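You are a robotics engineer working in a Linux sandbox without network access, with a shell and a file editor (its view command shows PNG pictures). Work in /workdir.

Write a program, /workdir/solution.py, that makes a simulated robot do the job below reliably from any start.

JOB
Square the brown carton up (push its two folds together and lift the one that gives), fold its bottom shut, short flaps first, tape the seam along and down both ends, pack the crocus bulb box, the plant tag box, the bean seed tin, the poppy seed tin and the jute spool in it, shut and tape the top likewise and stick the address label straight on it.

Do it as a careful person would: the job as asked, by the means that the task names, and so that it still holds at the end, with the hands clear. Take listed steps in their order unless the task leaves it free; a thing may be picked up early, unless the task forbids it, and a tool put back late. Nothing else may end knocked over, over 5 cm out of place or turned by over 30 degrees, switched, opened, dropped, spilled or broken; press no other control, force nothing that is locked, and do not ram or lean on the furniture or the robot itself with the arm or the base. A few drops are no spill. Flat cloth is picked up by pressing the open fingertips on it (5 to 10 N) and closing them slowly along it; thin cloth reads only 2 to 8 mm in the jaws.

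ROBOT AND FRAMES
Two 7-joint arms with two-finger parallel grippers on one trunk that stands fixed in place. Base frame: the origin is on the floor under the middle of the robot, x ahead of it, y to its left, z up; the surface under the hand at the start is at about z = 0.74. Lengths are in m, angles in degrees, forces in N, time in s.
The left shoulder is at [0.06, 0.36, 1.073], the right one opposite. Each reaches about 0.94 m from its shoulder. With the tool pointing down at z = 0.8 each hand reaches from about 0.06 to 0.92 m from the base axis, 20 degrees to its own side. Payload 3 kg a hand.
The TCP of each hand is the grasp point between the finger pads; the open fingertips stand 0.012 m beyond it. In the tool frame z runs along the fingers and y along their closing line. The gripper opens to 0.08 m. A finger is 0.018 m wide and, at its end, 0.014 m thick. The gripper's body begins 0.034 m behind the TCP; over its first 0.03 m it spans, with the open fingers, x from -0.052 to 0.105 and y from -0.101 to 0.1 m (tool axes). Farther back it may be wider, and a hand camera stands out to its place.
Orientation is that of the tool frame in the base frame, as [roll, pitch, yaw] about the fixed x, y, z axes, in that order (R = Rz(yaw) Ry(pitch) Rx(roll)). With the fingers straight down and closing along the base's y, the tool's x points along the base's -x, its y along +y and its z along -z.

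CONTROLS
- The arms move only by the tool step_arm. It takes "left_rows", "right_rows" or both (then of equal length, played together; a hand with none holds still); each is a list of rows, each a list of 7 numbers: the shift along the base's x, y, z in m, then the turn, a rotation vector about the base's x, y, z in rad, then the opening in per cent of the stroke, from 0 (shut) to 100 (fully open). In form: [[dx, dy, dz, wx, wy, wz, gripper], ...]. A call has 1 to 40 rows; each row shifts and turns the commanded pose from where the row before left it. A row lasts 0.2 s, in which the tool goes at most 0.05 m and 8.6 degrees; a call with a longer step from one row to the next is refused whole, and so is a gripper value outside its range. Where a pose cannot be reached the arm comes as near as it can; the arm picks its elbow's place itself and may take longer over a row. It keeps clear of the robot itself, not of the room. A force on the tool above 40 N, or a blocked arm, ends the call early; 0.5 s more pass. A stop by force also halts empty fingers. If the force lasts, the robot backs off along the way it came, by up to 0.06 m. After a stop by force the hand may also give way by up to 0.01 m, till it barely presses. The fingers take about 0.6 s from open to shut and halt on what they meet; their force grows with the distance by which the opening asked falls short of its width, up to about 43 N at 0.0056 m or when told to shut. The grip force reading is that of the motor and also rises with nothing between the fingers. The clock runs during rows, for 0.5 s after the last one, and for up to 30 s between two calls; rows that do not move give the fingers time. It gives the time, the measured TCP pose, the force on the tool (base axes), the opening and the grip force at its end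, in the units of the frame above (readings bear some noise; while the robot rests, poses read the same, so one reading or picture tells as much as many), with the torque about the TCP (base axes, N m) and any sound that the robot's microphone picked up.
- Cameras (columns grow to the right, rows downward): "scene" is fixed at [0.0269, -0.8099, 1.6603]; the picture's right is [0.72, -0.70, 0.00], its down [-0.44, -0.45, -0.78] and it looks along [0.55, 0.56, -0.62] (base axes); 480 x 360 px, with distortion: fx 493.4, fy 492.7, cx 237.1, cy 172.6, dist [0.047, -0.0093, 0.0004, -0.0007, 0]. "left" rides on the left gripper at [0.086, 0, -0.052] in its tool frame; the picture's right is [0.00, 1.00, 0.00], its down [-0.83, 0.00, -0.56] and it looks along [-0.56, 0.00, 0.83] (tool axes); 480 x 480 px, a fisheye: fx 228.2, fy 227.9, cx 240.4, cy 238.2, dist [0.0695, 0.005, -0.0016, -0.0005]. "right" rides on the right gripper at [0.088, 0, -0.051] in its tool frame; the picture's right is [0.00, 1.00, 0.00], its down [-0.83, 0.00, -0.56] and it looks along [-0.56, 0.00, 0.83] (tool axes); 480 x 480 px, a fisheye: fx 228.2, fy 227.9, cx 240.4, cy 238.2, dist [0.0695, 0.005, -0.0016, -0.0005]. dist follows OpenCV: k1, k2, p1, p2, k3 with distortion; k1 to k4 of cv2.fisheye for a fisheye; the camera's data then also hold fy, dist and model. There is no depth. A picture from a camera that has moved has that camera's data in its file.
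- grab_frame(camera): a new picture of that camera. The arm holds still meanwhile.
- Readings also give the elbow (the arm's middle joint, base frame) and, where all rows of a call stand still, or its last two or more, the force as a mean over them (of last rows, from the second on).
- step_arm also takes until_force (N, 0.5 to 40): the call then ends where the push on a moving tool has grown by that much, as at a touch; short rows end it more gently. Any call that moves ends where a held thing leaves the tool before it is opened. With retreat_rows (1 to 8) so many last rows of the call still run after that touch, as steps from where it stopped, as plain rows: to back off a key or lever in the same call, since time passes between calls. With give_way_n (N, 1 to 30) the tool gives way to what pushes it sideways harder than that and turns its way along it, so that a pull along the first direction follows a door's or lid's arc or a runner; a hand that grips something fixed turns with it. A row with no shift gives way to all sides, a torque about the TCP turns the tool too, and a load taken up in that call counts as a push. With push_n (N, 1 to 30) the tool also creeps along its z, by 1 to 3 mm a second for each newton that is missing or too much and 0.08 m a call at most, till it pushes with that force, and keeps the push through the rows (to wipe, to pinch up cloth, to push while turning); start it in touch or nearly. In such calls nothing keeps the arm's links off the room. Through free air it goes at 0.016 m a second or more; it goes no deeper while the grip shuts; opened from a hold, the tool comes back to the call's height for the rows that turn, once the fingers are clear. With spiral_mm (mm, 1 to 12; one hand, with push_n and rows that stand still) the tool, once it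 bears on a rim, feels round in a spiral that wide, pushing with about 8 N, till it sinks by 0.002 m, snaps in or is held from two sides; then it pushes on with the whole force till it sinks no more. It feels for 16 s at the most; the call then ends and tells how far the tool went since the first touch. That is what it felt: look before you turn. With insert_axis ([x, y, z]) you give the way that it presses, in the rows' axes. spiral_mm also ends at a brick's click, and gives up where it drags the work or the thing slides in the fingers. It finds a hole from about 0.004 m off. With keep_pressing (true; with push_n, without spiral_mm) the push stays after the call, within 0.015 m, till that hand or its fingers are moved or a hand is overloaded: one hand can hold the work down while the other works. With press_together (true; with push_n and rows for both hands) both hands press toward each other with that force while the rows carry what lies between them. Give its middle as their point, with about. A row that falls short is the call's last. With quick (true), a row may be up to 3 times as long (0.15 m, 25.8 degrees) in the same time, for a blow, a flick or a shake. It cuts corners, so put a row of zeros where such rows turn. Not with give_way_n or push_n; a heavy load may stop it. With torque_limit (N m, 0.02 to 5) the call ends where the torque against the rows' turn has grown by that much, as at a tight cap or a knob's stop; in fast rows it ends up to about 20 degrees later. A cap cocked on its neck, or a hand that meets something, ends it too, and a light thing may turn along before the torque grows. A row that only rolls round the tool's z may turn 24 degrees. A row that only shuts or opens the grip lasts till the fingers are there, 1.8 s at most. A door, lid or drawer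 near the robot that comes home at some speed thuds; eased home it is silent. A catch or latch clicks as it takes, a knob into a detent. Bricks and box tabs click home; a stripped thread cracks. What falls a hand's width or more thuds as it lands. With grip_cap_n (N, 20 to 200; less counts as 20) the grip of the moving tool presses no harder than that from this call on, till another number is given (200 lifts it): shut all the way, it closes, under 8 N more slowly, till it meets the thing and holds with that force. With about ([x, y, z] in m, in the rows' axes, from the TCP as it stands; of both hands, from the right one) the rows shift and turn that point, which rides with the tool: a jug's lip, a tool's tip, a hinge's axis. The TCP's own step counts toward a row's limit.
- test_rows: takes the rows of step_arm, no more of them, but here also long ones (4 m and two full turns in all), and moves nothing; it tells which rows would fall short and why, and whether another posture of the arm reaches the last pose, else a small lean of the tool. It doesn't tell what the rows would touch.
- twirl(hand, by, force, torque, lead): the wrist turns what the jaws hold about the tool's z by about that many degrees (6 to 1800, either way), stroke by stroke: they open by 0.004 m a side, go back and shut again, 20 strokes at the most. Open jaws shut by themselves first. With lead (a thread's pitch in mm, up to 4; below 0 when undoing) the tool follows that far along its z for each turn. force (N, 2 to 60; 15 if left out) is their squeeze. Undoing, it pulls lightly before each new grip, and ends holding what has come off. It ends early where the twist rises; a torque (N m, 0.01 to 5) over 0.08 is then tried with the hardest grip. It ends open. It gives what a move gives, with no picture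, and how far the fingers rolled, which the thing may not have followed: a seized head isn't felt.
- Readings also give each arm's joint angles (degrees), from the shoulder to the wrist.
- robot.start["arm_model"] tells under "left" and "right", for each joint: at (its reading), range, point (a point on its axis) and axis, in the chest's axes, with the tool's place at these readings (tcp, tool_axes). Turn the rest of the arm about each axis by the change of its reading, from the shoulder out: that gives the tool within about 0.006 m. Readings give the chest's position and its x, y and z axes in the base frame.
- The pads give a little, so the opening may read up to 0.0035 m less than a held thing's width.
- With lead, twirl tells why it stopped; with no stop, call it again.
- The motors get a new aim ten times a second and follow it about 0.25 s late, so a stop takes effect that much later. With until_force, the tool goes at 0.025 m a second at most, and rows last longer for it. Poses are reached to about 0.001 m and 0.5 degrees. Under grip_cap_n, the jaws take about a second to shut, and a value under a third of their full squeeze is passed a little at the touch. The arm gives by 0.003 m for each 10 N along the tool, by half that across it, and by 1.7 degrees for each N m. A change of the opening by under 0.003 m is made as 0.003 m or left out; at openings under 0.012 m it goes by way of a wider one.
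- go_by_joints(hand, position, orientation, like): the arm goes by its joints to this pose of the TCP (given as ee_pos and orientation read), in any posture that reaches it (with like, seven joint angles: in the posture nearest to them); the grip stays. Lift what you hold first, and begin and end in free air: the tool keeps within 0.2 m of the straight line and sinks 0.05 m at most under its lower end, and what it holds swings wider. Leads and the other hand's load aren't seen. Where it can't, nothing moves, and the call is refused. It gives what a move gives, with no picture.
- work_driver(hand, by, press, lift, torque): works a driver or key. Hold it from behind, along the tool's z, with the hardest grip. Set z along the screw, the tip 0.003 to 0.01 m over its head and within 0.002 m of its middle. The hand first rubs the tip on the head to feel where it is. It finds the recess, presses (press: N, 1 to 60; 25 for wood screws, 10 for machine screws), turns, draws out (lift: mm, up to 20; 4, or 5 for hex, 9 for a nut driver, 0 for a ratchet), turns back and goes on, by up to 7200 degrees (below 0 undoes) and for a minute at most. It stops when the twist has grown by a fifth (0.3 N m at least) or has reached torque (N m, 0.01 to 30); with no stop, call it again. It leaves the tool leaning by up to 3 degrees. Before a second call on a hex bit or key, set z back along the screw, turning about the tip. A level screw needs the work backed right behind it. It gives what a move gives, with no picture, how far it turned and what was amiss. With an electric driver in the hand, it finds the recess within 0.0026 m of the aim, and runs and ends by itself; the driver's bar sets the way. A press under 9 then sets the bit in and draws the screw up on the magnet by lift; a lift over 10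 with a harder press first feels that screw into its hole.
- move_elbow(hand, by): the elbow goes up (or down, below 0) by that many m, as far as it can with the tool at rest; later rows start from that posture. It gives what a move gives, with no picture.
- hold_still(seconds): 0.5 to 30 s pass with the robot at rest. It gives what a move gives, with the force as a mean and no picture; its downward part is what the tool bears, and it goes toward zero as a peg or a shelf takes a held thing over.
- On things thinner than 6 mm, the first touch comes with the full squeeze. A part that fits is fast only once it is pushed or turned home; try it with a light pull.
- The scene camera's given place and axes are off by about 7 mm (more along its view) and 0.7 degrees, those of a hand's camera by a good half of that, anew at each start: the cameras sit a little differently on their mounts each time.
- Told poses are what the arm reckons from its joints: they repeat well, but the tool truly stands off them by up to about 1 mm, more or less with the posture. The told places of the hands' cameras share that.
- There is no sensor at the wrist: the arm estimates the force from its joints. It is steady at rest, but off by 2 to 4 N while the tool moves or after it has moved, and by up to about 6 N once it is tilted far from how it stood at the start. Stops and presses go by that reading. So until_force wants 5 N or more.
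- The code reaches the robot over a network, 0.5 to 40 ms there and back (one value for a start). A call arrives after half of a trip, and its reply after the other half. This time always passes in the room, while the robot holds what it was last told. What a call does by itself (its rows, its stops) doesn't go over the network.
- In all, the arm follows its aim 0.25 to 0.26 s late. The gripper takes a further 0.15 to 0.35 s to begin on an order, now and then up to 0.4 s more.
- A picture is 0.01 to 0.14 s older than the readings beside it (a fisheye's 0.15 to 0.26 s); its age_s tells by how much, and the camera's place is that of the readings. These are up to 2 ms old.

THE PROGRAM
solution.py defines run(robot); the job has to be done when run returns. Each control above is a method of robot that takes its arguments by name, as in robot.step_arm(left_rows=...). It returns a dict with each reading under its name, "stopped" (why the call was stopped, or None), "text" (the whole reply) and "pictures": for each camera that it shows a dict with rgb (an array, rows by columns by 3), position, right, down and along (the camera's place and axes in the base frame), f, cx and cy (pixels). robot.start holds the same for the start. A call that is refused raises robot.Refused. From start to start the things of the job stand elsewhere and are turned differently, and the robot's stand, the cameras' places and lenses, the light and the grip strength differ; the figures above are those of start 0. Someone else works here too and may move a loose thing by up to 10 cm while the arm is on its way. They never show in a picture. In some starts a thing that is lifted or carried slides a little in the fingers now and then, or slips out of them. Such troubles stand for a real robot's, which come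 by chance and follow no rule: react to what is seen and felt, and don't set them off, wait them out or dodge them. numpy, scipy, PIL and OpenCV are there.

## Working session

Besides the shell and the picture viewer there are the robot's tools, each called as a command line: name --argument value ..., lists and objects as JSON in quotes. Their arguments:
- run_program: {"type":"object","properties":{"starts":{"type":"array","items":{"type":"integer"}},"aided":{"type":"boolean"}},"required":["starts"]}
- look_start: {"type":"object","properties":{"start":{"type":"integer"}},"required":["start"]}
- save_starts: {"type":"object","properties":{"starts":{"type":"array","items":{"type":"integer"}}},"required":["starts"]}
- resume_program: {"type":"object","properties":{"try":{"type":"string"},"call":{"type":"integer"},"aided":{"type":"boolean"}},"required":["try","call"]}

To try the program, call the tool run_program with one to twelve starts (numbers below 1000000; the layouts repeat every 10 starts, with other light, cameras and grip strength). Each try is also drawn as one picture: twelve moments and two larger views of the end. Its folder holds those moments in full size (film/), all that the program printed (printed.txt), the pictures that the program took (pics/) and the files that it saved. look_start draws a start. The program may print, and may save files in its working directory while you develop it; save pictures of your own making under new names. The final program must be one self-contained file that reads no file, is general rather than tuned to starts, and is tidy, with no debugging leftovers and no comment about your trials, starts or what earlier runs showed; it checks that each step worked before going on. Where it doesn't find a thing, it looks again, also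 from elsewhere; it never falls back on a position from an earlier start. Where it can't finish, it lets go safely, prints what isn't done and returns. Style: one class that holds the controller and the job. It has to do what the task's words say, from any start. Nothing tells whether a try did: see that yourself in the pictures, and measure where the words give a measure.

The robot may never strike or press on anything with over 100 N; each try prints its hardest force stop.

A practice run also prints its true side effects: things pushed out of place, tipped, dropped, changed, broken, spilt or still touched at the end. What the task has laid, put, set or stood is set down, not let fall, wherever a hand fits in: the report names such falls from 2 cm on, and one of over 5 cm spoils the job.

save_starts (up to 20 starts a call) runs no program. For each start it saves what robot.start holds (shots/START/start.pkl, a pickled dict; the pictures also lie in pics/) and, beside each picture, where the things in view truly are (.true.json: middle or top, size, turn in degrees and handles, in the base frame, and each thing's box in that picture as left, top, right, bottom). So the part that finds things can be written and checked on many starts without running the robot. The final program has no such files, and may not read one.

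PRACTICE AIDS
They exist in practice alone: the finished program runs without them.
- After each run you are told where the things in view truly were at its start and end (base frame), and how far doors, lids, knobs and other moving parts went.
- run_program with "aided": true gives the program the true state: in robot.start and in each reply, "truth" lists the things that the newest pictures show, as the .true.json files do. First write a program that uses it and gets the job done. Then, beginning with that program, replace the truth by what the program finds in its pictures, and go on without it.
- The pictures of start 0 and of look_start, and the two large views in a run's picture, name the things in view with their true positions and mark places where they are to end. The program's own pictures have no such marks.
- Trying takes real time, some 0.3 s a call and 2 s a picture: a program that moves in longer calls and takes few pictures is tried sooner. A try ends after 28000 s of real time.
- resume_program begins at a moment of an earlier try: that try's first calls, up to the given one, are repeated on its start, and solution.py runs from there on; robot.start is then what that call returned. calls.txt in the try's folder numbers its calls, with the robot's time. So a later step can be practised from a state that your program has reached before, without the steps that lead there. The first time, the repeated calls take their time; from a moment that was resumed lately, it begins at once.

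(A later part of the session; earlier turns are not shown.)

```bash
cd /workdir && sed -n 401,774p src/e_job.py
```

```text
    def tip_upright(self):
        goal = self.quarter_turn((-0.085, 0.155), (0.155 - LONG / 2 - CARD, 0.085 + (WALL + CARD) / 2),
                                 60, 0.010)
        self.see_carton(altered(goal, stance=UPRIGHT))

    # ---------------------------------------------------------------- packing

    def spread_long_flaps(self):
        """Bends the long top flaps right down, so that they stay out of the hand's way."""
        carton = self.carton
        first = max(carton.left, carton.right)

        def at(angle, gap=0.0):
            return {hand: self.push_pose(carton, hand, angle, 0.058, 20, 70, gap, face=-1) for hand in SIDE}

        self.hop(shifted(at(first, 0.009), UP * 0.04), 0.26)
        self.move(at(first, 0.009), speed=0.01)
        self.move(*map(at, [*steps(first, -138, 10), *steps(-138, -50, 12)]), speed=0.012)
        self.see_carton(altered(carton, left=-71.0, right=-71.0))

    def shift_carton(self, goal):
        """Moves the open carton over the table by its two short flaps."""
        carton = self.carton

        def holding(at, lift=0.0, opening=0):
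            left = axes(at)[2]
            return shifted({hand: self.pinch_pose(at, name, left * SIDE[hand], 0.055, 0, opening)
                            for hand, name in ((LEFT, "near"), (RIGHT, "far"))}, UP * lift)

        self.hop(holding(carton, 0.05, 35), 0.26)
        self.approach(holding(carton, 0, 35))
        self.take("short flap", 0.0015, 0.006, LEFT, RIGHT)
        self.move(*(holding(blend(carton, goal, share), 0.003) for share in [0, *steps(0, 1, 0.25)]),
                  holding(goal), speed=0.012, turning=3)
        self.grip(35, LEFT, RIGHT)
        self.move(holding(goal, 0.05, 35), speed=0.02)
        self.see_carton(goal)

    @staticmethod
    def grasps(good, awkward, dearest):
        """Ways to take a good from above, each with its cost, its pose, and the good's corners in
        the frame of the hand that has it. Awkward ones only serve to fetch it nearer."""
        tilts = (0, 12, -12) + (24, -24, 36, -36, 48, -48) * awkward
        rolls = (0,) + (10, -10, 20, -20) * awkward
        if good.axis == 2:
            ways = [(spin, 0, good.size[1]) for spin in range(0, 360, 12)]
        elif good.axis == 0:
            ways, tilts, rolls = [(good.yaw + half, 0, good.size[1]) for half in (0, 180)], (-22, -14), (0,)
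        else:
            ways = [(good.yaw + quarter * 90, askew, good.size[1 - quarter % 2])
                    for quarter in range(4) for askew in (0, 14, -14) + (28, -28, 42, -42) * awkward]
        top = axes(good)[0] + UP * (good.size[2] / 2 + 0.003 if good.axis == 0 else good.size[2] - 0.003)
        corners = good_parts(good)[0]
        for (spin, askew, width), tilt, roll in itertools.product(ways, tilts, rolls):
            needed = (width + 2 * HALF_FINGER * abs(sind(askew))) / cosd(askew) + abs(roll) * 0.0004
            cost = abs(tilt) / 8 + abs(askew) / 5 + abs(roll) / 4 + 3 * (width > 0.06) + 0.3 * (1 - cosd(spin))
            if needed < STROKE - 0.008 and cost < dearest:
                square, turn = (about(UP, spin + off) @ DOWN @ about(ACROSS, tilt) @ about(AHEAD, roll)
                                for off in (0, askew))
                place = top - 0.006 * turn[:, 2] * (1, 1, 0) - UP * abs(tilt) * 0.00006
                yield cost, (place, turn, min(100, (needed + 0.024) / STROKE * 100)), (corners - place) @ square

    @staticmethod
    def crossing(hand, good):
        """The cost of reaching over to the other arm's side."""
        return 10 * max(0, -SIDE[hand] * (good.y + 0.05) - 0.05)

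    def free_grasps(self, carton, good, hands, margin, awkward, dearest):
        """The grasps that a hand reaches and that are clear of all else, the easiest first."""
        hits = relief(self.surroundings(but=good.name) + carton_parts(carton), margin)
        plans = [SimpleNamespace(good=good, hand=hand, taking=pose, corners=corners, spot=None,
                                 cost=cost + self.crossing(hand, good))
                 for cost, pose, corners in self.grasps(good, awkward, dearest) for hand in hands]
        for plan in sorted(plans, key=lambda plan: plan.cost):
            place, turn, _ = plan.taking
            if all(in_reach(plan.hand, place + UP * lift, turn) for lift in (0, 0.2)):
                points = hand_points(plan.taking)
                overhang = points[:, 0] - 0.3 * (points[:, 2] - TABLE)
                if (max(overhang) < max(0.89, good.x + 0.045) and not hits(points)
                        and not hits(forearm_points(plan.hand, plan.taking))):
                    yield plan

    def free_spots(self, good, hand):
        """The tins, being low, go to the ends, where the short flaps dip in when they are folded.
        The boxes are stacked on one side, and the spool goes to the other."""
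        if good.name.endswith("tin"):
            return [spot for spot in ("near", "far") if not self.spots[spot]]
        stacks = [spot for spot in SIDE if self.spots[spot]
                  and good.axis is None and self.spots[spot][0].axis is None]
        return stacks or sorted((spot for spot in SIDE if not self.spots[spot]), key=hand.__ne__)

    def delivery(self, carton, hand, spot, corners):
        """The lowest pose in which a hand can hold a good over its spot in the carton."""
        foot, along, left = axes(carton)
        out = {"near": -along, "far": along, "left": left, "right": -left}[spot]
        under = 2 * CARD + sum(good.size[2] for good in self.spots[spot])
        if spot in ("near", "far"):
            turn, room, farthest, lowest = leaning(-out, 10, -out), LONG / 2, 0.059, 0.072
        elif spot == hand:
            turn, room, farthest, lowest = leaning(-out, 14, out), WIDE / 2, 0.036, 0.059
        else:
            turn, room, farthest, lowest = leaning(-out, 3, -out), WIDE / 2, 0.042, 0.068
        points = corners @ turn.T
        return (foot + out * min(farthest, room - 0.008 - max(points @ out))
                + UP * max(lowest, under + 0.002 - min(points[:, 2])), turn, 0)

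    def plan_delivery(self, carton, good, hands, margin, dearest=np.inf):
        """The easiest way to pack a good with the carton standing there, or None."""
        if good.axis == 0:
            return None
        for plan in self.free_grasps(carton, good, hands, margin, False, dearest):
            for spot in self.free_spots(good, plan.hand):
                place, turn, _ = laying = self.delivery(carton, plan.hand, spot, plan.corners)
                if all(in_reach(plan.hand, place + UP * lift, turn) for lift in (0, 0.17)):
                    return altered(plan, laying=laying, spot=spot)
        return None

    @staticmethod
    def setting_down(good, taking):
        """The good as it will stand, and the hand's pose for that. A tin or spool that lies on
        its side is tipped so far that it settles on its end."""
        place, turn, opening = taking
        if good.axis != 0:
            return good, taking
        foot, tip = axes(good)[0], about(turn[:, 1], 62)
        lowest = ((good_parts(good)[0] - foot) @ tip.T)[:, 2].min()
        middle = tip @ (UP * good.size[2] / 2) * (1, 1, 0)
        return (altered(good, size=GOODS[good.name], axis=2),
                (foot + tip @ (place - foot) - middle - UP * lowest, tip @ turn, opening))

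    def plan_fetching(self, carton, good, hands, margin, dearest=np.inf):
        """A way to set a good down beside the carton's lane, where it is easy to pack from."""
        others = self.surroundings(but=good.name) + carton_parts(carton)
        hits, crowds = relief(others, 0.012), relief(others, 0.035)
        rests = [altered(good, x=x, y=y, yaw=good.yaw + spin) for spin in (0, 30, -30, 60, -60)
                 for x in np.arange(self.table_edge + 0.06, 0.78, 0.03)
                 for y in np.arange(-0.62, 0.42, 0.03) if abs(y - self.place.y) > LANE + 0.07]
        rests = [rest for rest in rests if not crowds(good_parts(rest)[0])]
        for plan in itertools.islice(self.free_grasps(carton, good, hands, margin, True, dearest), 8):
            standing, (place, turn, opening) = self.setting_down(good, plan.taking)
            for rest in sorted(rests, key=lambda rest: np.hypot(rest.x - good.x, rest.y - good.y)
                               + self.crossing(plan.hand, rest) + abs(rest.yaw - good.yaw) / 1000):
                spin = about(UP, rest.yaw - good.yaw)
                laying = (axes(rest)[0] + spin @ (place - axes(good)[0]), spin @ turn, opening)
                if (all(in_reach(plan.hand, laying[0] + UP * lift, laying[1]) for lift in (0, 0.2))
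                        and not hits(hand_points(laying)) and not hits(forearm_points(plan.hand, laying))):
                    stood = altered(standing, x=rest.x, y=rest.y, yaw=rest.yaw)
                    if self.plan_delivery(self.open_carton(), stood, SIDE, 0.016, 2):
                        return altered(plan, laying=(*laying[:2], 0), rest=stood)
                    rests.remove(rest)
        return None

    def plan_clearing(self):
        """A way to set aside a good that the carton would stand on or in front of, or None."""
        plans = (self.plan_fetching(self.carton, good, SIDE, margin) for margin in (0.012, 0.004)
                 for good in self.goods.values() if abs(good.y - self.place.y) < LANE)
        return next(filter(None, plans), None)

    def open_carton(self):
        """The carton as it stands when packing begins."""
        return SimpleNamespace(**vars(self.place), shear=90.0, stance=UPRIGHT, taped=True,
                               near=0.0, far=0.0, left=-65.0, right=-65.0)

    def plan_packing(self):
        """Where the carton has to stand for the next move of a good, and that move."""
        carton, home = self.carton, self.open_carton()
        hits = relief(self.surroundings(), 0.008)
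        stands = [altered(carton, x=home.x, y=home.y + aside, yaw=home.yaw)
                  for aside in (0, 0.04, -0.05, 0.09, -0.1, 0.14, -0.15, 0.2, 0.25)]
        stands = [carton] + [stand for stand in stands if not any(
            hits(self.footprint(blend(carton, stand, share), (-0.115, -0.08), (0.115, 0.08)))
            for share in (0.4, 0.7, 1))]
        goods = sorted(self.goods.values(), key=lambda good: -good.size[0] * good.size[1])
        awkward = [good for good in goods if not self.plan_delivery(home, good, SIDE, 0.012)]
        for (margin, dearest), stand in itertools.product(((0.012, 7), (0.012, 30), (0.004, 30), (0, 30)), stands):
            for planner, choice in ((self.plan_delivery, goods), (self.plan_fetching, awkward)):
                for good in choice:
                    plan = planner(stand, good, SIDE, margin, dearest)
                    if plan:
                        return stand, planner, plan
        raise RuntimeError("no hand can get at the " + " or the ".join(self.goods))

    def move_good(self, planner, plan):
        """Takes a close look at a good, plans its move anew, and carries it out."""
        hand, name = plan.hand, plan.good.name
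        other = LEFT if hand == RIGHT else RIGHT
        self.hop({**self.parked(other, plan.taking, plan.laying),
                  **self.raised({hand: (*plan.taking[:2], 100)}, 0.245)}, 0.245)
        hidden = carton_parts(self.carton) + gun_parts(self.gun)
        self.goods[name] = self.see_near(name, hand, lambda views: find_good(views, name, hidden, plan.good))
        plan = (planner(self.carton, self.goods[name], [hand], 0.008)
                or planner(self.carton, self.goods[name], [hand], 0.0))
        if not plan:
            return
        self.hop(shifted({hand: plan.taking}, UP * 0.05, 100), 0.245)
        good = fitted(self.look(hand), name, good_parts, [plan.good], 0.012)
        if good.match < 0.35 or apart(good, plan.good) > 0.01:
            return
        shift = axes(good)[0] - axes(plan.good)[0]
        self.move(shifted({hand: plan.taking}, shift + UP * 0.04), speed=0.004)
        self.approach(shifted({hand: plan.taking}, shift))
        self.take(name, 0.018, 0.078, hand, force=20)
        self.loads[hand] = plan.taking
        self.put_down(hand, plan.laying)
        if plan.spot:
            views = self.see_carton(self.carton)
            if find_good(views, name, hidden) or not find_packed(views, name, self.carton):
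                raise RuntimeError(f"the {name} is not in the carton")
            self.spots[plan.spot].append(self.goods.pop(name))
        else:
            self.goods[name] = plan.rest

    def clear_lane(self):
        self.move_good(self.plan_fetching, self.plan_clearing())

    def pack_one(self):
        stand, planner, plan = self.plan_packing()
        if stand is self.carton:
            self.move_good(planner, plan)
        else:
            self.shift_carton(stand)

    # ---------------------------------------------------------------- labelling

    def on_label(self, back, lift, pitch, opening):
        foot, along, left = axes(self.label)
        point = foot - along * (LABEL_LONG / 2 - 0.016 + back) + UP * (LABEL_HEIGHT + lift)
        return {RIGHT: tips_at(point, leaning(-along, 90 - pitch, -left), opening)}

    def room_for_label(self):
        """How far the carton has to go to the left for the wrist to come down at the label."""
        poses = [self.on_label(back, 0, 36, 32)[RIGHT] for back in (0, 0.04)]
        points = np.vstack([hand_points(pose) for pose in poses]
                           + [forearm_points(RIGHT, pose) for pose in poses])
        return min(np.arange(0, 0.21, 0.02), key=lambda aside: relief(
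            carton_parts(altered(self.carton, y=self.carton.y + aside)), 0.004)(points))

    def push_aside(self):
        """Pushes the shut carton to the left with the open fingers."""
        carton, aside = self.carton, self.room_for_label() + 0.015
        _, along, left = axes(carton)
        point = carton_top(carton) - left * (WIDE / 2 + CARD) - UP * 0.03
        pushing = {RIGHT: tips_on(point, -left, pointing(-UP, -left), 100)}
        self.hop({**self.parked(LEFT, pushing[RIGHT]), **shifted(pushing, -left * 0.015)}, 0.2)
        way = unit(left + ACROSS)
        self.move(shifted(pushing, way * aside), speed=0.01)
        self.move(shifted(pushing, way * (aside - 0.015)), speed=0.01)
        x, y, _ = axes(carton)[0] + way * aside
        self.see_carton(altered(carton, x=x, y=y))

    def take_label(self):
        """Pinches the end of the label that stands out from its feeder, and peels it off."""
        pinching = self.on_label
        self.hop({**self.parked(LEFT), **pinching(0.07, 0.15, 60, 100)}, 0.25)
        self.label = self.see_near("label", RIGHT, lambda views: find_label(views, self.label))
        self.travel(pinching(0.04, 0.04, 42, 32), pinching(0.035, 0, 36, 32), speed=0.02)
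        self.move(pinching(0, 0, 36, 32), speed=0.008)
        self.move(pinching(0, 0.007, 36, 14), speed=0.003)
        self.move(pinching(0, 0.013, 36, 0), pinching(0, 0.013, 36, 0), speed=0.003, grip_cap_n=200)
        self.move(pinching(-0.01, 0.06, 36, 0), speed=0.006)
        self.move(pinching(-0.01, 0.14, 40, 0), speed=0.012)

    def stick_label(self):
        """Lays the label along the seam, far edge first, and pins it while the finger comes free."""
        carton = self.carton
        _, along, left = axes(carton)
        top = carton_top(carton)

        def laying(slope, lift=0.0, back=0.0, opening=0):
            point = (top + along * (LABEL_LONG / 2 - 0.005 - back) + UP * (0.001 + lift)
                     + 0.076 * (UP * sind(slope) - along * cosd(slope)) + 0.022 * unit(UP - along))
            return {RIGHT: tips_at(point, leaning(-along, 45, -left), opening)}

        aside = about(UP, -10) @ left
        pinning = {LEFT: tips_on(top + along * 0.036 + left * 0.015 - UP * 0.006, UP,
                                 leaning(aside, 42, aside), 0)}
        self.take_label()
        self.travel(laying(55, 0.06), speed=0.025)
        self.move(laying(55), speed=0.01)
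        self.move(*map(laying, steps(55, 0, 9)), speed=0.007)
        self.travel(shifted(pinning, left * 0.08 + UP * 0.08), shifted(pinning, UP * 0.025))
        self.move(pinning, speed=0.006)
        self.move(laying(0, 0.003, 0, 12))
        self.move(laying(0, 0.003, 0.03, 12), laying(0, 0.04, 0.05, 12), speed=0.004)
        self.let_go_aside(carton)
        self.see_carton(carton)

    def press_label(self):
        top, along = carton_top(self.carton), axes(self.carton)[1]
        for opening, ahead in itertools.product((8, 55), (0.0, 0.04, -0.04)):
            touching = {RIGHT: tips_at(top + along * ahead, pointing(-UP, -along), opening)}
            self.hop({**self.parked(LEFT), **shifted(touching, UP * 0.008)}, top[2] - TABLE + 0.035, 0.025)
            self.move(shifted(touching, -UP * 0.004), speed=0.002, until_force=12)
        self.label_pressed = True
        self.see_carton(self.carton)

    # ---------------------------------------------------------------- the job

    def turn_for_folding(self):
        self.shift_carton(altered(self.carton, **{**vars(self.place), "yaw": FOLDING_YAW}))

    def next_step(self):
        """The step that the carton's present state calls for, or None when the job is done."""
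        carton = self.carton
        if not carton:
            return self.survey
        if carton.stance == LYING and carton.shear < 10 and self.plan_clearing():
            return self.clear_lane
        if carton.stance == LYING:
            return self.open_tube if carton.shear < 45 else self.stand_up
        if self.gun_astray():
            return self.tidy_gun
        if carton.stance == ON_END:
            return self.tip_upright
        if self.seams == 2:
            if self.label_angle is None:
                return self.push_aside if self.room_for_label() else self.stick_label
            return None if self.label_pressed else self.press_label
        if self.seams == 1 and not carton.taped:
            return self.tip_on_end
        if self.seams == 1 and self.goods:
            return self.spread_long_flaps if max(carton.left, carton.right) > -50 else self.pack_one
        if min(carton.near, carton.far) < 75:
            if abs(carton.yaw - FOLDING_YAW) > 10 or abs(carton.shear - 90) > 6:
                return self.turn_for_folding if self.seams else self.square_tube
            return self.fold_short_flaps
        least = min(carton.left, carton.right)
        if least < 28:
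            return self.raise_long_flaps if least < -20 else self.fold_long_flaps
        return self.tape_seam if least < 80 else self.check_seam

    def let_go(self):
        for hand in (RIGHT, LEFT):
            self.withdraw(hand)

    def recover(self):
        """After a mishap: frees the hands, and finds out how everything stands."""
        self.let_go()
        if self.carton:
            views = self.see_carton(self.carton, doubted=True)
            self.see_things(views + self.look_out(LOOKOUTS[0]), self.carton, self.goods)

    def undone(self):
        tasks = [("folding and taping the bottom", self.seams > 0),
                 *((f"packing the {name}", self.seams > 0 and name not in self.goods) for name in GOODS),
                 ("shutting and taping the top", self.seams > 1),
                 ("sticking the label on straight",
                  self.label_pressed and self.label_angle is not None and abs(self.label_angle) < 8),
                 ("putting the tape gun back", not self.gun_astray())]
        return [task for task, done in tasks if not done]

    def work(self):
        """Takes step after step till the job is done, or till one has been tried too often."""
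        tries, mishap = Counter(), None
        while step := self.recover if mishap else self.next_step():
            stage = (step.__name__, self.seams, len(self.goods))
            tries[stage] += 1
            if tries[stage] > 7:
                break
            try:
                step()
                mishap = None
            except Exception as error:
                mishap = error
                print(f"{step.__name__.replace('_', ' ')}: {mishap}")
        if step:
            with contextlib.suppress(RuntimeError, self.robot.Refused):
                self.let_go()
        if undone := self.undone():
            print("Not done: " + "; ".join(undone))


def run(robot):
    Packer(robot).work()
```

```bash
cd /workdir && cat dev/t_handle.py dev/aid.py dev/tp.py dev/mk.py dev/conf.py dev/b.sh dev/last.sh dev/nv.py dev/exp.py
```

```text
import sys; sys.path.insert(0,'/workdir/dev')
from nv import *
from scipy.stats import siegelslopes
CAM=np.array([0.088,0,-0.051]); CR=np.array([[0,1,0],[-0.829,0,-0.559],[-0.559,0,0.829]]).T
def handle_in_hand(view, place, turn):
    """How the held gun's handle lies in the hand, from how wide it looks along its length: its
    droop about the closing line, and the place of its front end."""
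    camera = (view.place - place) @ turn
    angles = np.arange(90, 14, -0.25)[:, None]
    ways = UP * sind(angles) - AHEAD * cosd(angles)
    colours, _ = colours_at(view, view.place + (ways[:, None] + ACROSS * np.arange(-250, 251)[:, None] / 250) @ turn.T)
    green = cv2.blur(np.log((colours[..., 1] + 0.004) / (colours[..., 0] + 0.004)), (3, 3))
    green = green > np.median(green[170:210, 240:260]) / 2
    widths = np.array([np.ptp(np.flatnonzero(row)) if row.any() else 1 for row in cv2.morphologyEx(np.uint8(green[:200]), cv2.MORPH_OPEN, np.ones((25, 9)))])
    edge = camera + ways[:200] * 0.022 * 250 / widths[:, None]
    slope, level = siegelslopes(edge[:, 2], edge[:, 0])
    way = ways[199 + np.argmin(np.r_[green[200:, 240:260].mean(1) > 0.5, False])]
    return -np.degrees(np.arctan(slope)), camera + way * (level + slope * camera[0] - camera[2]) / (way[2] - slope * way[0]), level
for k in (32,33,37,38,35,30,31,34,36,39):
  for f in sorted(glob.glob('/workdir/runs/086_start%d/see_*_tape_seam_right.pkl'%k))[:12]:
    v=load(f); p=pickle.load(open(f,'rb'))['pic']; e=v.fresh['green tape gun']
    Rc=np.column_stack([p[x] for x in ('right','down','along')]); R=Rc@CR.T; P=np.array(p['position'])-R@CAM
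    c=(np.array(e['centre'])-P)@R; h=(np.array(e['handles'][0])-P)@R; w=c-h; t=np.degrees(np.arctan2(w[2],-w[0]))
    d,front,lv=handle_in_hand(v,P,R)
    if R[2,2]<-0.9: base=(d,front,lv,t)
    else: print(k,f[-27:-20],'droop %.1f true %.1f'%(d-base[0],t-base[3]),'front',np.round((front-base[1])*1000,1),'level %.1f'%((lv-base[2])*1000),'| abs %.1f'%base[0],np.round(base[1]*1000))


# ======================================================================= development hooks
import builtins, pickle, base64, sys, traceback, time, json
np.set_printoptions(precision=4, suppress=True, linewidth=200)
_print = builtins.print
def log(*a):
    with open('log.txt', 'a') as f: _print(*a, file=f)
def print(*a):
    _print(*a); log('PRINT', *a)
def short(t):
    if t is None: return 'None'
    return ' '.join('%s=%s' % (k, ('%.4f' % v if k in 'xy' else '%.1f' % v) if isinstance(v, float) else v) for k, v in vars(t).items() if k not in ('size',))

class Spy:
    def __init__(s, robot, n):
        s.r = robot; s.start = robot.start; s.Refused = robot.Refused; s.n = n; s.T = {}; s.fresh = {}; s.pics = {}
        s.note(robot.start)
    def note(s, o):
        for e in o.get('truth') or []:
            k = e['name'].replace('brown carton ', ''); s.T[k] = e; s.fresh[k] = e
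    def __getattr__(s, name):
        f = getattr(s.r, name)
        def call(**k):
            o = f(**k); s.n += 1
            st = [x.name for x in traceback.extract_stack()[:-1] if x.name not in ('move', 'travel', 'hop', 'grip', 'wait', 'unwind', '<listcomp>', 'call')]
            fr = [x for x in traceback.extract_stack()[:-1] if x.name not in ('move', 'travel', 'hop', 'grip', 'wait', 'unwind', '<listcomp>', 'call')][-1]
            if name == 'grab_frame':
                s.note(o); s.pics.update(o['pictures']); return o
            s.fresh = {}
            extra = [l for l in o['text'].split('\n') if l and not any(l.startswith(x) for x in ('time', 'left_', 'right_', 'chest', 'left joints', 'right joints', 'stops so far'))]
            hs = [h for h in SIDE if h + '_rows' in k or k.get('hand') == h]
            log('  %d %s:%d t%.0f' % (s.n, fr.name, fr.lineno, o['time']), ' | '.join('%s %s F%s w%.1f/%.0f j%s' % (h[0], np.round(np.array(o[h + '_ee_pos']) * 1000).astype(int).tolist(), np.round(o[h + '_contact_force']).astype(int).tolist(), o[h + '_grip_width'] * 1000, o[h + '_finger_force'], [round(x) for x in o[h + '_joint angles']]) for h in hs).replace(', ', ','), '!! %s' % extra if extra else '')
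            return o
        return call

def truth_carton(F, guess):
    wall = dict(right='front', left='back', far='left' if guess.taped else 'right', near='right' if guess.taped else 'left')
    end = 'top' if guess.taped else 'bottom'
    c = altered(guess)
    for n in FLAPS:
        e = F.get('%s %s flap' % (wall[n], end))
        if e: setattr(c, n, float(e['now']))
    sh = [F[k]['now'] for k in ('left wall', 'right wall') if k in F] + [180 - F[k]['now'] for k in ('back wall',) if k in F]
    if sh: c.shear = float(180 - sh[0] if c.taped else sh[0])
    obs = []
    for i, n in enumerate(hinges(c)):
        for j, k in enumerate(('brown carton' if wall[n] == 'front' else wall[n] + ' wall', '%s %s flap' % (wall[n], end))):
            if k in F: obs.append((3 * i + j, np.array(F[k]['centre'])))
    if len(obs) < 2: return None, None
    def res(v):
        P = carton_parts(altered(c, x=v[0], y=v[1], yaw=v[2]))
        return np.concatenate([P[i].mean(0) - p for i, p in obs])
    r = least_squares(res, [c.x, c.y, c.yaw], x_scale=[0.01, 0.01, 5])
    return altered(c, x=float(r.x[0]), y=float(r.x[1]), yaw=float(r.x[2])), np.abs(r.fun).max()

def truth_gun(e):
    h = e['handles'][0]; a = float(e['yaw'])
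    return SimpleNamespace(x=h[0] + 0.062 * cosd(a), y=h[1] + 0.062 * sind(a), yaw=a)
def truth_label(e):
    return SimpleNamespace(x=e['centre'][0], y=e['centre'][1], yaw=float(wrap(e['yaw'] + 90, 180)))

def diff(c, t, keys=('x', 'y', 'yaw')):
    if t is None: return 'no truth'
    return 'err ' + ','.join('%.0f' % ((getattr(c, k) - getattr(t, k)) * 1000 if k in 'xy' else wrap(getattr(c, k) - getattr(t, k), 180)) for k in keys)
def brief(c):
    return '(%.3f,%.3f,%.0f)' % (c.x, c.y, c.yaw) + (' %s%s sh%.0f f%s' % (c.stance[:2], 'T' * c.taped, c.shear, [round(getattr(c, k)) for k in FLAPS]) if hasattr(c, 'shear') else '') + ' m%.2f' % getattr(c, 'match', 0)
P = None
def spied(name, report):
    f = globals()[name]
    def g(*a, **k):
        t0 = time.process_time(); r = f(*a, **k)
        try: line = report(r, *a, **k)
        except Exception as e: line = 'report failed %r' % e
        if line: log('SEE', P.robot.n, name[5:] if name.startswith('find') else name, line, '%.0fs' % (time.process_time() - t0))
        return r
    globals()[name] = g
def rep_carton(r, views, guess=None, doubted=False):
    if not r: return 'NONE'
    t, e = truth_carton(P.robot.fresh, r)
    return brief(r) + ' ' + diff(r, t, ('x', 'y', 'yaw', 'shear', *FLAPS)) + (' RES %.3f' % e if e and e > 0.006 else '') + ' DOUBT' * doubted
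def rep_thing(key, conv):
    def rep(r, views, *a, **k):
        n = key or a[0]; e = P.robot.fresh.get(n)
        if not r: return n + ' NONE' + (' truth %s tilt %.0f' % (np.round(e['centre'], 3), e['tilt']) if e else '')
        return '%s %s %s%s' % (n[:6] * (not key), brief(r), diff(r, e and conv(e), ('x', 'y', 'yaw')[:2 + (getattr(r, 'axis', 0) != 2)]), ' TILT %.0f' % e['tilt'] if e and e['tilt'] > 20 else '') + ' FLIPPED' * getattr(r, 'flipped', 0) + ' ODD' * (not key and r.size != GOODS[n])
    return rep
spied('find_carton', rep_carton); spied('find_blank', rep_carton)
spied('calibration', lambda r, *a: rep_carton(r[1], None) + ' %s' % [np.round(m * np.repeat([1000, 57.3], 3), 1).tolist() for m in r[0].values()])
spied('find_good', rep_thing(None, lambda e: SimpleNamespace(x=e['centre'][0], y=e['centre'][1], yaw=e['yaw'])))
spied('find_gun', rep_thing('green tape gun', truth_gun)); spied('find_feeder', rep_thing('address label', truth_label))
spied('fitted', lambda r, views, kind, model, guesses, slack, *a: slack == 0.012 and len(views) == 1 and '%s m%.2f d%.0f' % (kind[:6], r.match, 1000 * apart(r, guesses[0])))
for _n in ('find_packed', 'find_table_edge', 'alike', 'tape_shares', 'label_on_carton'): spied(_n, lambda r, *a: str(np.round(r, 3) if r is not None and not hasattr(r, 'spot') else r and r.spot))

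class Aided(Packer):
    def look(s, *hands):
        views = Packer.look(s, *hands); st = traceback.extract_stack()
        kind = next(x.name for x in st[::-1] if x.name in STEPS + ['see_carton', 'see_tape', 'see_near', 'look_out', 'reach_for_gun', 'run'])
        for v in views:
            pic = s.robot.pics[v.hand]
            with open('see_%03d_%s_%s.pkl' % (s.robot.n, kind, v.hand), 'wb') as f:
                pickle.dump(dict(hand=v.hand, mount=s.mounts[v.hand], pic={**pic, 'rgb': cv2.imencode('.png', np.ascontiguousarray(pic['rgb']))[1].tobytes()}, fresh=s.robot.fresh, carton=s.carton), f)
        return views
    def recover(s):
        s.robot.grab_frame(camera='scene'); Packer.recover(s)
    def move_good(s, planner, plan):
        log('GOOD', plan.good.name, plan.hand, plan.spot, round(plan.cost)); Packer.move_good(s, planner, plan)

def checkpointed(name):
    f = getattr(Aided, name)
    def g(s, *a, **k):
        if not getattr(s, '_depth', 0):
            state = {k: v for k, v in vars(s).items() if k not in ('robot', 'reply')}
            with open('state_%03d.pkl' % s.robot.n, 'wb') as fh: pickle.dump(state, fh)
            log('STEP', name, 'call', s.robot.n)
        s._depth = getattr(s, '_depth', 0) + 1
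        try: return f(s, *a, **k)
        except Exception as e:
            if s._depth == 1: log('MISHAP', str(e)[:90], [(x.name, x.lineno) for x in traceback.extract_tb(e.__traceback__) if x.name not in ('g', 'move', 'travel', 'hop')])
            raise
        finally: s._depth -= 1
    g.__name__ = name; g.__doc__ = f.__doc__
    setattr(Aided, name, g)
for _n in STEPS: checkpointed(_n)

def run(robot):
    global P
    P = p = Aided(Spy(robot, RESUME_CALL))
    if RESUME: vars(p).update(pickle.loads(base64.b64decode(RESUME)))
    if RESUME: PATCH(p)
    try: p.work()
    except BaseException as e:
        log('EXC', ''.join(traceback.format_exception(e)[-4:]))
        for c in ('scene', 'left', 'right'): p.robot.grab_frame(camera=c)
    log('END', p.robot.n)
"""tp.py RUN: one line for each taping pass"""
import sys,re,glob
for d in sorted(glob.glob('/workdir/runs/%s*'%sys.argv[1])):
    out=None
    for l in open(d+'/log.txt'):
        m=re.match(r'  (\d+) (\w+):(\d+) t\d+ r \[(.*?)\] F\[(.*?)\] w([\d.]+)/(\d+)',l)
        if l.startswith('SEE') and (' alike' in l or ' gun_in' in l): out=d[-2:]+' @'+l.split()[1]+' '+' '.join(l.split()[3:-1])+':'
        elif out and m:
            snd='r'*l.count('rip')+'S'*l.count('snap'); F=m[5].split(',')
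            if m[2]=='press': out+=' p%s(%s)%s'%(F[0],m[6][1:],snd)
            elif m[2]=='put_down' and not snd: print(out); out=None
            else: out+=' %s/%s%s'%(F[0],F[2],snd) if len(sys.argv)>2 else ' '+(snd or '.')
        elif l.startswith('MISHAP') and out: print(out,'MISHAP'); out=None
        elif 'tape_shares' in l and '[1. 1.]' not in l: print('      ',l.split('shares')[1][:-4])
"""mk.py [final | RUN CALL]: builds solution.py"""
import sys, glob, base64, os
os.chdir('/workdir')
src = ''.join(open(f).read() for f in sorted(glob.glob('src/*.py')))
if sys.argv[1:] != ['final']:
    state, call = None, 0
    if len(sys.argv) > 2:
        call = int(sys.argv[2]); state = base64.b64encode(open(glob.glob('runs/%s*/state_%03d.pkl' % (sys.argv[1], call))[0], 'rb').read())
    src += '\nRESUME, RESUME_CALL = %r, %d\n' % (state, call) + open('dev/conf.py').read() + open('dev/aid.py').read()
    if os.environ.get('EXP'): src += open('dev/exp.py').read()
open('solution.py', 'w').write(src)
compile(src, 'solution.py', 'exec')
STEPS = 'survey open_tube stand_up square_tube fold_short_flaps fold_long_flaps tape_seam tip_on_end tip_upright spread_long_flaps raise_long_flaps pack_one stick_label turn_for_folding clear_lane push_aside check_seam press_label tidy_gun recover'.split()
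def PATCH(p):
    pass
#!/bin/bash
# b.sh RUN: digest of a batch
for r in /workdir/runs/${1}_*; do echo "== $(basename $r) $(grep -c ^STEP $r/log.txt) steps; last: $(grep ^STEP $r/log.txt | tail -1); $(tail -1 $r/log.txt | cut -c1-100)"; grep -E '^(MISHAP|EXC|PRINT Not)|NONE|RES |TILT|FLIPPED|ODD|Error|failed' $r/log.txt | cut -c1-${W:-150} | head -${N:-6}; done
#!/bin/bash
# last.sh [first call] [last call]: compact log of the newest run
R=/workdir/runs/${RUN:-$(ls /workdir/runs | tail -1)}
awk -v a=${1:-0} -v b=${2:-9999} '/^  [0-9]/{n=$1} n>=a && n<=b' $R/log.txt | sed 's/ j\[[^]]*\]//g; s/  */ /g' | cut -c1-${W:-140}
"""new-format views offline"""
from off import *
import os
def load(f):
    d=pickle.load(open(f,'rb')); pic={**d['pic'],'rgb':cv2.imdecode(np.frombuffer(d['pic']['rgb'],np.uint8),1)}
    v=mounted(view_of(d['hand'],pic),d['mount'])
    try: v=balanced(v)
    except Exception as e: print('balance failed',f)
    v.rgb=pic['rgb']; v.fresh=d['fresh']; v.carton=d['carton']; v.file=f
    return v
def views(run,call):
    return [load(f) for f in sorted(glob.glob('/workdir/runs/%s/see_%03d_*.pkl'%(run,call)))]
def proj(v,P):
    l=(P-v.place)@v.turn; r=np.hypot(l[:,0],l[:,1])+1e-9; a=np.arctan2(r,l[:,2]); b=a*np.polyval([*v.dist[::-1],1],a**2)/r
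    return np.column_stack([l[:,0]*b*v.focal[0]+v.centre[0],l[:,1]*b*v.focal[1]+v.centre[1]])
def overlay(v,parts=(),col=(0,255,0),im=None):
    im=np.ascontiguousarray(v.rgb[...,::-1]).copy() if im is None else im
    for p in parts:
        ed=[(i,j) for i in range(8) for j in range(i) if bin(i^j).count('1')==1] if len(p)==8 else [(i,i//18*18+(i+1)%18) for i in range(len(p))]
        for i,j in ed:
            q=proj(v,np.linspace(p[i],p[j],6)); cv2.polylines(im,[np.int32(q*16)],False,col,1,cv2.LINE_AA,4)
    return im
def save(ims,cols=3,sc=1):
    ims=[cv2.resize(i,None,fx=sc,fy=sc,interpolation=cv2.INTER_AREA) for i in ims]
    h=max(i.shape[0] for i in ims); w=max(i.shape[1] for i in ims); out=np.zeros((h*-(-len(ims)//cols),w*cols,3),np.uint8)
    for k,i in enumerate(ims): out[k//cols*h:k//cols*h+i.shape[0],k%cols*w:k%cols*w+i.shape[1]]=i if i.ndim==3 else i[...,None]
    cv2.imwrite('/workdir/v/m.png',out)
src_aid=open('/workdir/dev/aid.py').read(); exec(src_aid[src_aid.index('def truth_carton'):src_aid.index('P = None')])

def _work(s):
    for h in SIDE: s.correct_aim(h)
    s.gun_home = s.gun
    import builtins
    real = s.see_gun
    # first turn it the wrong way up, by pretending that it is
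    s.travel(s.parked(LEFT))
    s.reach_for_gun(GUN_BUTT, 180 * (s.gun.yaw < 15), 22); spin = 180 * (s.gun.yaw < 15); last = 180 - spin
    s.take('h', 0.018, 0.027, RIGHT, force=20); home = altered(s.gun, yaw=10.0, x=0.72, y=-0.58)
    s.move(*(s.on_gun(s.gun, GUN_BUTT, 0, spin, 22, slope) for slope in steps(0, 70, 7)), speed=0.015); s.robot.grab_frame(camera='scene')
    s.hop(shifted(s.on_gun(home, GUN_BUTT, 0, last, 50, 77), UP * 0.02), 0.42, 0.025); s.robot.grab_frame(camera='scene')
    s.move(*(s.on_gun(home, GUN_BUTT, 0, last, slope * 0.65, slope) for slope in steps(77, 7, 7)), speed=0.012); s.robot.grab_frame(camera='scene')
    s.move(s.on_gun(home, GUN_BUTT, 0, last), speed=0.004, until_force=14)
    s.grip(45, RIGHT); s.hop(s.raised(s.on_gun(home, 0, 100, last), 0.24), 0.1)
    s.see_gun(altered(home, flipped=True))
    for i in range(3):
        if s.gun_astray(): s.tidy_gun()
Aided.work = _work
```

```bash
cd /workdir && python3 dev/t_handle.py 2>&1 | head -40; python3 dev/tp.py 086 1 | cut -c1-230
```

```text
32 see_155 droop -0.4 true 0.2 front [ 3.9 -0.  -0.9] level -0.7 | abs 1.5 [-17.   2.  -2.]
32 see_215 droop 10.9 true 10.5 front [13.5  0.  -0.4] level -0.9 | abs 1.1 [-18.   2.  -3.]
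32 see_275 droop 9.3 true 8.8 front [ 8. -0.  1.] level -0.2 | abs 1.2 [-17.   2.  -3.]
32 see_334 droop 9.3 true 8.9 front [7.5 0.  0.8] level -0.5 | abs 1.2 [-17.   2.  -2.]
32 see_657 droop 8.7 true 8.3 front [7.7 0.  1.2] level 0.0 | abs 1.4 [-17.   2.  -3.]
33 see_143 droop 8.1 true 8.5 front [26.6 -0.  -3.4] level -2.0 | abs 2.0 [-23.  -2.  -3.]
33 see_178 droop 1.8 true 1.6 front [ 6.9 -0.  -0.1] level -0.3 | abs 1.8 [-22.  -2.  -4.]
33 see_281 droop 7.9 true 8.0 front [23.4  0.  -2.5] level -1.5 | abs 1.6 [-21.  -2.  -4.]
33 see_546 droop 3.3 true 2.7 front [15.1 -0.  -0.5] level -0.5 | abs 1.7 [-22.  -2.  -4.]
37 see_114 droop 4.6 true 4.9 front [21.3 -0.  -2.1] level -1.3 | abs 1.7 [-20.   3.  -5.]
38 see_122 droop 1.8 true 1.8 front [ 8.2  0.  -0.9] level -1.0 | abs 1.6 [-17.   3.  -3.]
38 see_391 droop 9.1 true 8.6 front [24.5  0.  -2.7] level -1.0 | abs 1.2 [-17.   3.  -5.]
38 see_426 droop 1.6 true 1.4 front [ 6.7 -0.  -0.2] level -0.4 | abs 1.5 [-17.   3.  -3.]
35 see_122 droop 0.9 true 0.6 front [ 1.8 -0.  -0.2] level -0.4 | abs 1.2 [-17.  -2.  -3.]
30 see_109 droop -0.2 true -0.0 front [ 2.3 -0.  -0.5] level -0.4 | abs 1.9 [-18.   2.  -4.]
30 see_350 droop 0.6 true 0.0 front [-2.1  0.   1. ] level 0.7 | abs 1.5 [-19.   2.  -4.]
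31 see_122 droop -0.6 true 0.5 front [ 6.4 -0.  -1.8] level -1.4 | abs 2.1 [-20.   2.  -3.]
31 see_379 droop 0.5 true -0.2 front [-0.4  0.   0.2] level 0.0 | abs 1.3 [-19.   2.  -3.]
34 see_134 droop -0.2 true 1.3 front [ 8.5  0.  -3.3] level -2.9 | abs 2.0 [-23.   6.   0.]
34 see_386 droop -0.3 true -0.5 front [ 3.6 -0.  -1. ] level -0.8 | abs 2.0 [-22.   6.  -2.]
36 see_126 droop -0.3 true 1.2 front [ 5.1  0.  -2.4] level -2.1 | abs 2.5 [-22.   0.  -1.]
36 see_334 droop 1.4 true 1.0 front [-0.4 -0.   0.2] level -0.3 | abs 1.7 [-19.   1.  -2.]
39 see_108 droop 0.9 true 0.7 front [ 1.6  0.  -0.2] level -0.5 | abs 2.1 [-24.   1.  -4.]
39 see_415 droop 1.1 true 0.6 front [ 1.9 -0.   0.3] level -0.1 | abs 1.9 [-25.   1.  -5.]
30 @109 0.972: 1/-4 p7(2.0)r 7/-2rr 2/4 2/5r 0/4rrrrr 1/-4 p0(2.0) p-3(2.0) p-5(2.0)r p-6(2.0) -5/-4r -2/-3S 2/-4 -1/-5 0/-3
        [0.953 1.   ]
30 @350 0.964: 2/-3 p8(2.0)r 7/-2r 2/3r 1/5r 1/4rrrrr 0/-4 p-1(2.0) p-3(2.0)r p-4(2.0) p-6(2.1) -7/-3rr -2/-8rSS 1/-3 0/-4 0/-5
        [0.977 1.   ]
31 @122 0.959: 0/-3 p6(2.0) 5/-3rr 2/4r 0/3r 2/5rrrrr -1/-3 p0(2.0) p-3(2.0) p-6(2.0)r p-8(2.0) -5/-4r -3/-3S 0/-2 -1/-3 -1/-2
        [0.91 1.  ]
31 @379 0.972: -1/-4 p7(2.0)r 5/0rr 2/5 2/6r -1/8rrrrr 0/-1 p-1(2.0) p-2(2.0)r p-6(2.0) -4/-2rr -2/-3rrSSS 2/-3 -1/-3 0/-4
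        [0.959 1.   ]
32 @155 0.966: -1/-1 p4(2.1) p4(2.4) p3(2.4) p3(2.7) 3/-3r 2/0r 2/5r 0/1rrrr 0/-3 p0(2.1) p-3(2.1) p-3(2.7)r -3/0 0/-2 -1/-1 -7/4 -8/6 0/-2 0/-2 -2/-1 0/-3S
        [0.889 0.296]
32 @215 0.706: 1/-3 p4(2.1) p6(2.4) p6(2.7) 3/-2 3/2 1/6 0/2rrrr 1/-2 p0(2.1) p-2(2.1) p-3(2.4) p-4(2.7)r -2/-2 0/-2 0/-3 -8/1 -6/6 0/-2 0/-3S -1/-2
        [0.894 0.276]
32 @275 0.764: 0/-1 p4(2.4) p5(2.7) 4/-2 2/1 0/5 -2/3rrrr 0/-2 p0(2.1) p-2(2.1) p-3(2.4)r p-2(2.7) -3/-1 -1/-3 -1/-2 -8/5 -7/4 0/-2 1/-2 0/-1 0/-2S
        [0.892 0.275]
32 @334 0.762: 1/-3 p5(2.4) p6(2.4) p6(2.7) 4/-2 4/3 2/4 0/1rrrr 1/-3 p1(2.1) p-3(2.1) p-4(2.4) p-3(2.7)r -4/-1 0/-3 -2/-2 -7/5 -6/8 0/-3 0/-2S 2/-2
        [0.887 1.   ]
32 @657 0.782: 0/-2 p4(2.1) p5(2.4) p6(2.7) 3/-2 3/1 2/7 0/1 0/-3 p-3(2.1) p-4(2.4) p-3(2.7) -4/-3 -10/-3 -12/0 -10/0 0/-3 1/-3 1/-4 2/-3
32 @708 0.684: MISHAP
32 @756 0.725: -1/-3 p5(2.4) p5(2.4) p5(3.0) 2/-3 2/-1 2/6 1/1 0/-4 p-2(2.4) p-4(2.7) p-5(3.0) -2/-3 0/-4r -2/-3 -6/2 -5/4 1/-3 1/-4S 0/-4
32 @808 0.789: 2/-3 p3(2.1) p5(2.1) p6(2.4) p6(2.4) p6(2.7) 4/-2 3/0 0/4 0/1 -10/8 p-17(3.0) 1/-2 1/-3 0/-3 -3/-2 -3/-1 0/-4 0/-2 0/-5
32 @861 0.797: 1/-2 p5(2.4) p4(2.4) p4(3.0) 6/-2 4/-1 3/6 1/4 2/-4 p1(2.4) p-3(2.7) p-3(3.2) -3/-1 -9/-3 1/-4 1/-3 -3/1 1/-2 0/-4 0/-3
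32 @914 0.841: -1/-3 p6(2.1) p6(2.4) p6(2.4) p6(2.7) 4/-2 4/0 2/5 1/3 -2/-3 p-1(2.1) p-5(2.4) p-5(2.7) -3/-2 0/-4r -1/-3 -5/-1 -8/3 0/-5 0/-3S 0/-2
32 @966 0.771: 0/-3 p4(2.4) p4(2.7) 3/-3 2/-1 2/4 1/3 0/-3 p-4(2.1) -3/-2 -1/-4r -3/-4S 0/-4 0/-4 0/-2
33 @143 0.661: MISHAP
33 @178 0.919: -4/-8 p2(2.2) p2(2.4) p1(2.6) 1/-7rr 1/-4r -2/3r -3/-2rr -3/-8 p-3(2.0) p-4(2.0) p-6(2.0) -7/-7 -4/-7 -5/-7 -9/-3S -2/-7 -3/-8 -3/-9
        [0.409 0.002]
33 @281 0.708: -5/-8 p2(2.2) p2(2.2) p2(2.4) -1/-7 0/-4 -3/1 -4/-3rrrr -4/-7 p-2(2.2) p-4(2.2) p-7(2.2)r -6/-8r -4/-8S -3/-8 -3/-8 -4/-9
        [0.918 1.   ]
33 @546 0.887: -3/-7 p1(2.2)r p0(2.4) p0(2.6) 0/-7r 0/-3r -2/0r -4/-2rrr -4/-7 p-4(2.0) p-8(2.0) p-10(2.4)r p-7(3.0) -7/-6rrS -4/-8 -5/-7 -9/-3S -3/-8 -3/-7 -3/-7
        [0.962 1.   ]
34 @134 0.853: 0/-5 p5(2.1) 5/-6rr 0/3r 0/4r -1/3rrrrr -1/-4 p-1(2.1) p-1(2.1) p-4(2.1)r p-7(2.1) -5/-5rr -2/-5S 0/-4 -2/-5 -1/-5
        [0.906 1.   ]
34 @386 0.97: -2/-4 p4(2.1)r 2/-4r 0/0r 0/3r -1/1rrrr -2/-3 p-2(2.1) p-3(2.1) p-6(2.1)r p-8(2.1) p-9(2.1) -9/-4rrrS -3/-5S 0/-5 -2/-6 -1/-7
        [0.961 1.   ]
35 @122 0.876: -3/-6 p2(2.1) p3(2.1) 3/-5rr 0/0r -1/4r -3/2rrrr -2/-3 p-2(2.1) p-6(2.1)r p-7(2.4) p-8(2.7)r -6/-5r -1/-4 -10/-2 -10/4 -12/7 -3/-4 -2/-5S -2/-5
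        [0.96 1.  ]
36 @126 0.937: -2/-5 p4(2.1) p4(2.3) 2/-4rr 3/0r 0/4r -2/2rrrrr -2/-4 p-2(2.1) p-3(2.1) p-7(2.1)r p-8(2.3) p-7(2.3) -6/-3rr -3/-6 -7/-2S 0/-6 -1/-7 -1/-5
        [0.976 1.   ]
36 @334 0.935: 1/-4 p4(2.3)r 4/-5r 1/-1r 1/3r -2/4rrrrr -2/-3 p-2(2.1) p-4(2.1) p-7(2.1)r p-7(2.1) p-8(2.3) -7/-3rrS -1/-4 -4/-6S 0/-5 -2/-6 -2/-5
        [0.975 1.   ]
37 @114 0.824: -2/-8 p3(2.3)r p4(2.5) p4(2.7) 2/-8r 2/-3r 1/2r -1/-1rrrr -1/-6 p-2(2.1) p-2(2.1) p-6(2.3)r p-6(2.7) -5/-7r -3/-9 -6/-6 -9/-3 -11/2 -1/-8 -2/-7S -3/-7
        [0.931 1.   ]
38 @122 0.929: -2/-3 p4(2.1) p2(2.2) p3(2.4) p4(2.6) p3(2.6) 3/-2rr 2/2r -1/5r -1/3rrrr -2/-2 p-3(2.1) p-5(2.1)r p-6(2.1) -4/-2r -1/-2S -1/-1 -2/-1 -3/-2
        [0.851 1.   ]
38 @391 0.376: MISHAP
38 @426 0.873: 0/-2 p3(2.1)r 2/-1r 2/0r 2/4r 0/4rrrrr 0/-3 p1(2.1) p-5(2.1) p-5(2.1)r p-5(2.2) -4/-4r 0/-3rS -2/-3 -1/-2S 0/-4
        [0.915 1.   ]
39 @108 0.9: -2/-6 p3(2.0) 3/-5rr 1/0r -1/2r -2/2rrrrr -3/-6 p-4(2.0) p-6(2.0)r p-9(2.0) p-10(2.0) -8/-4r -3/-6S -2/-6 -2/-6 -4/-5
        [0.955 1.   ]
        [0.981 1.   ]
39 @415 0.91: -2/-6 p4(2.0)r 2/-4r 1/0r -2/1r -3/1rrrrr -3/-6 p-2(2.0) p-6(2.0) p-9(2.0)r -7/-6rr -3/-7rrSS -3/-5 -3/-7S -2/-6
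        [0.965 1.   ]
        [0.988 1.   ]
```

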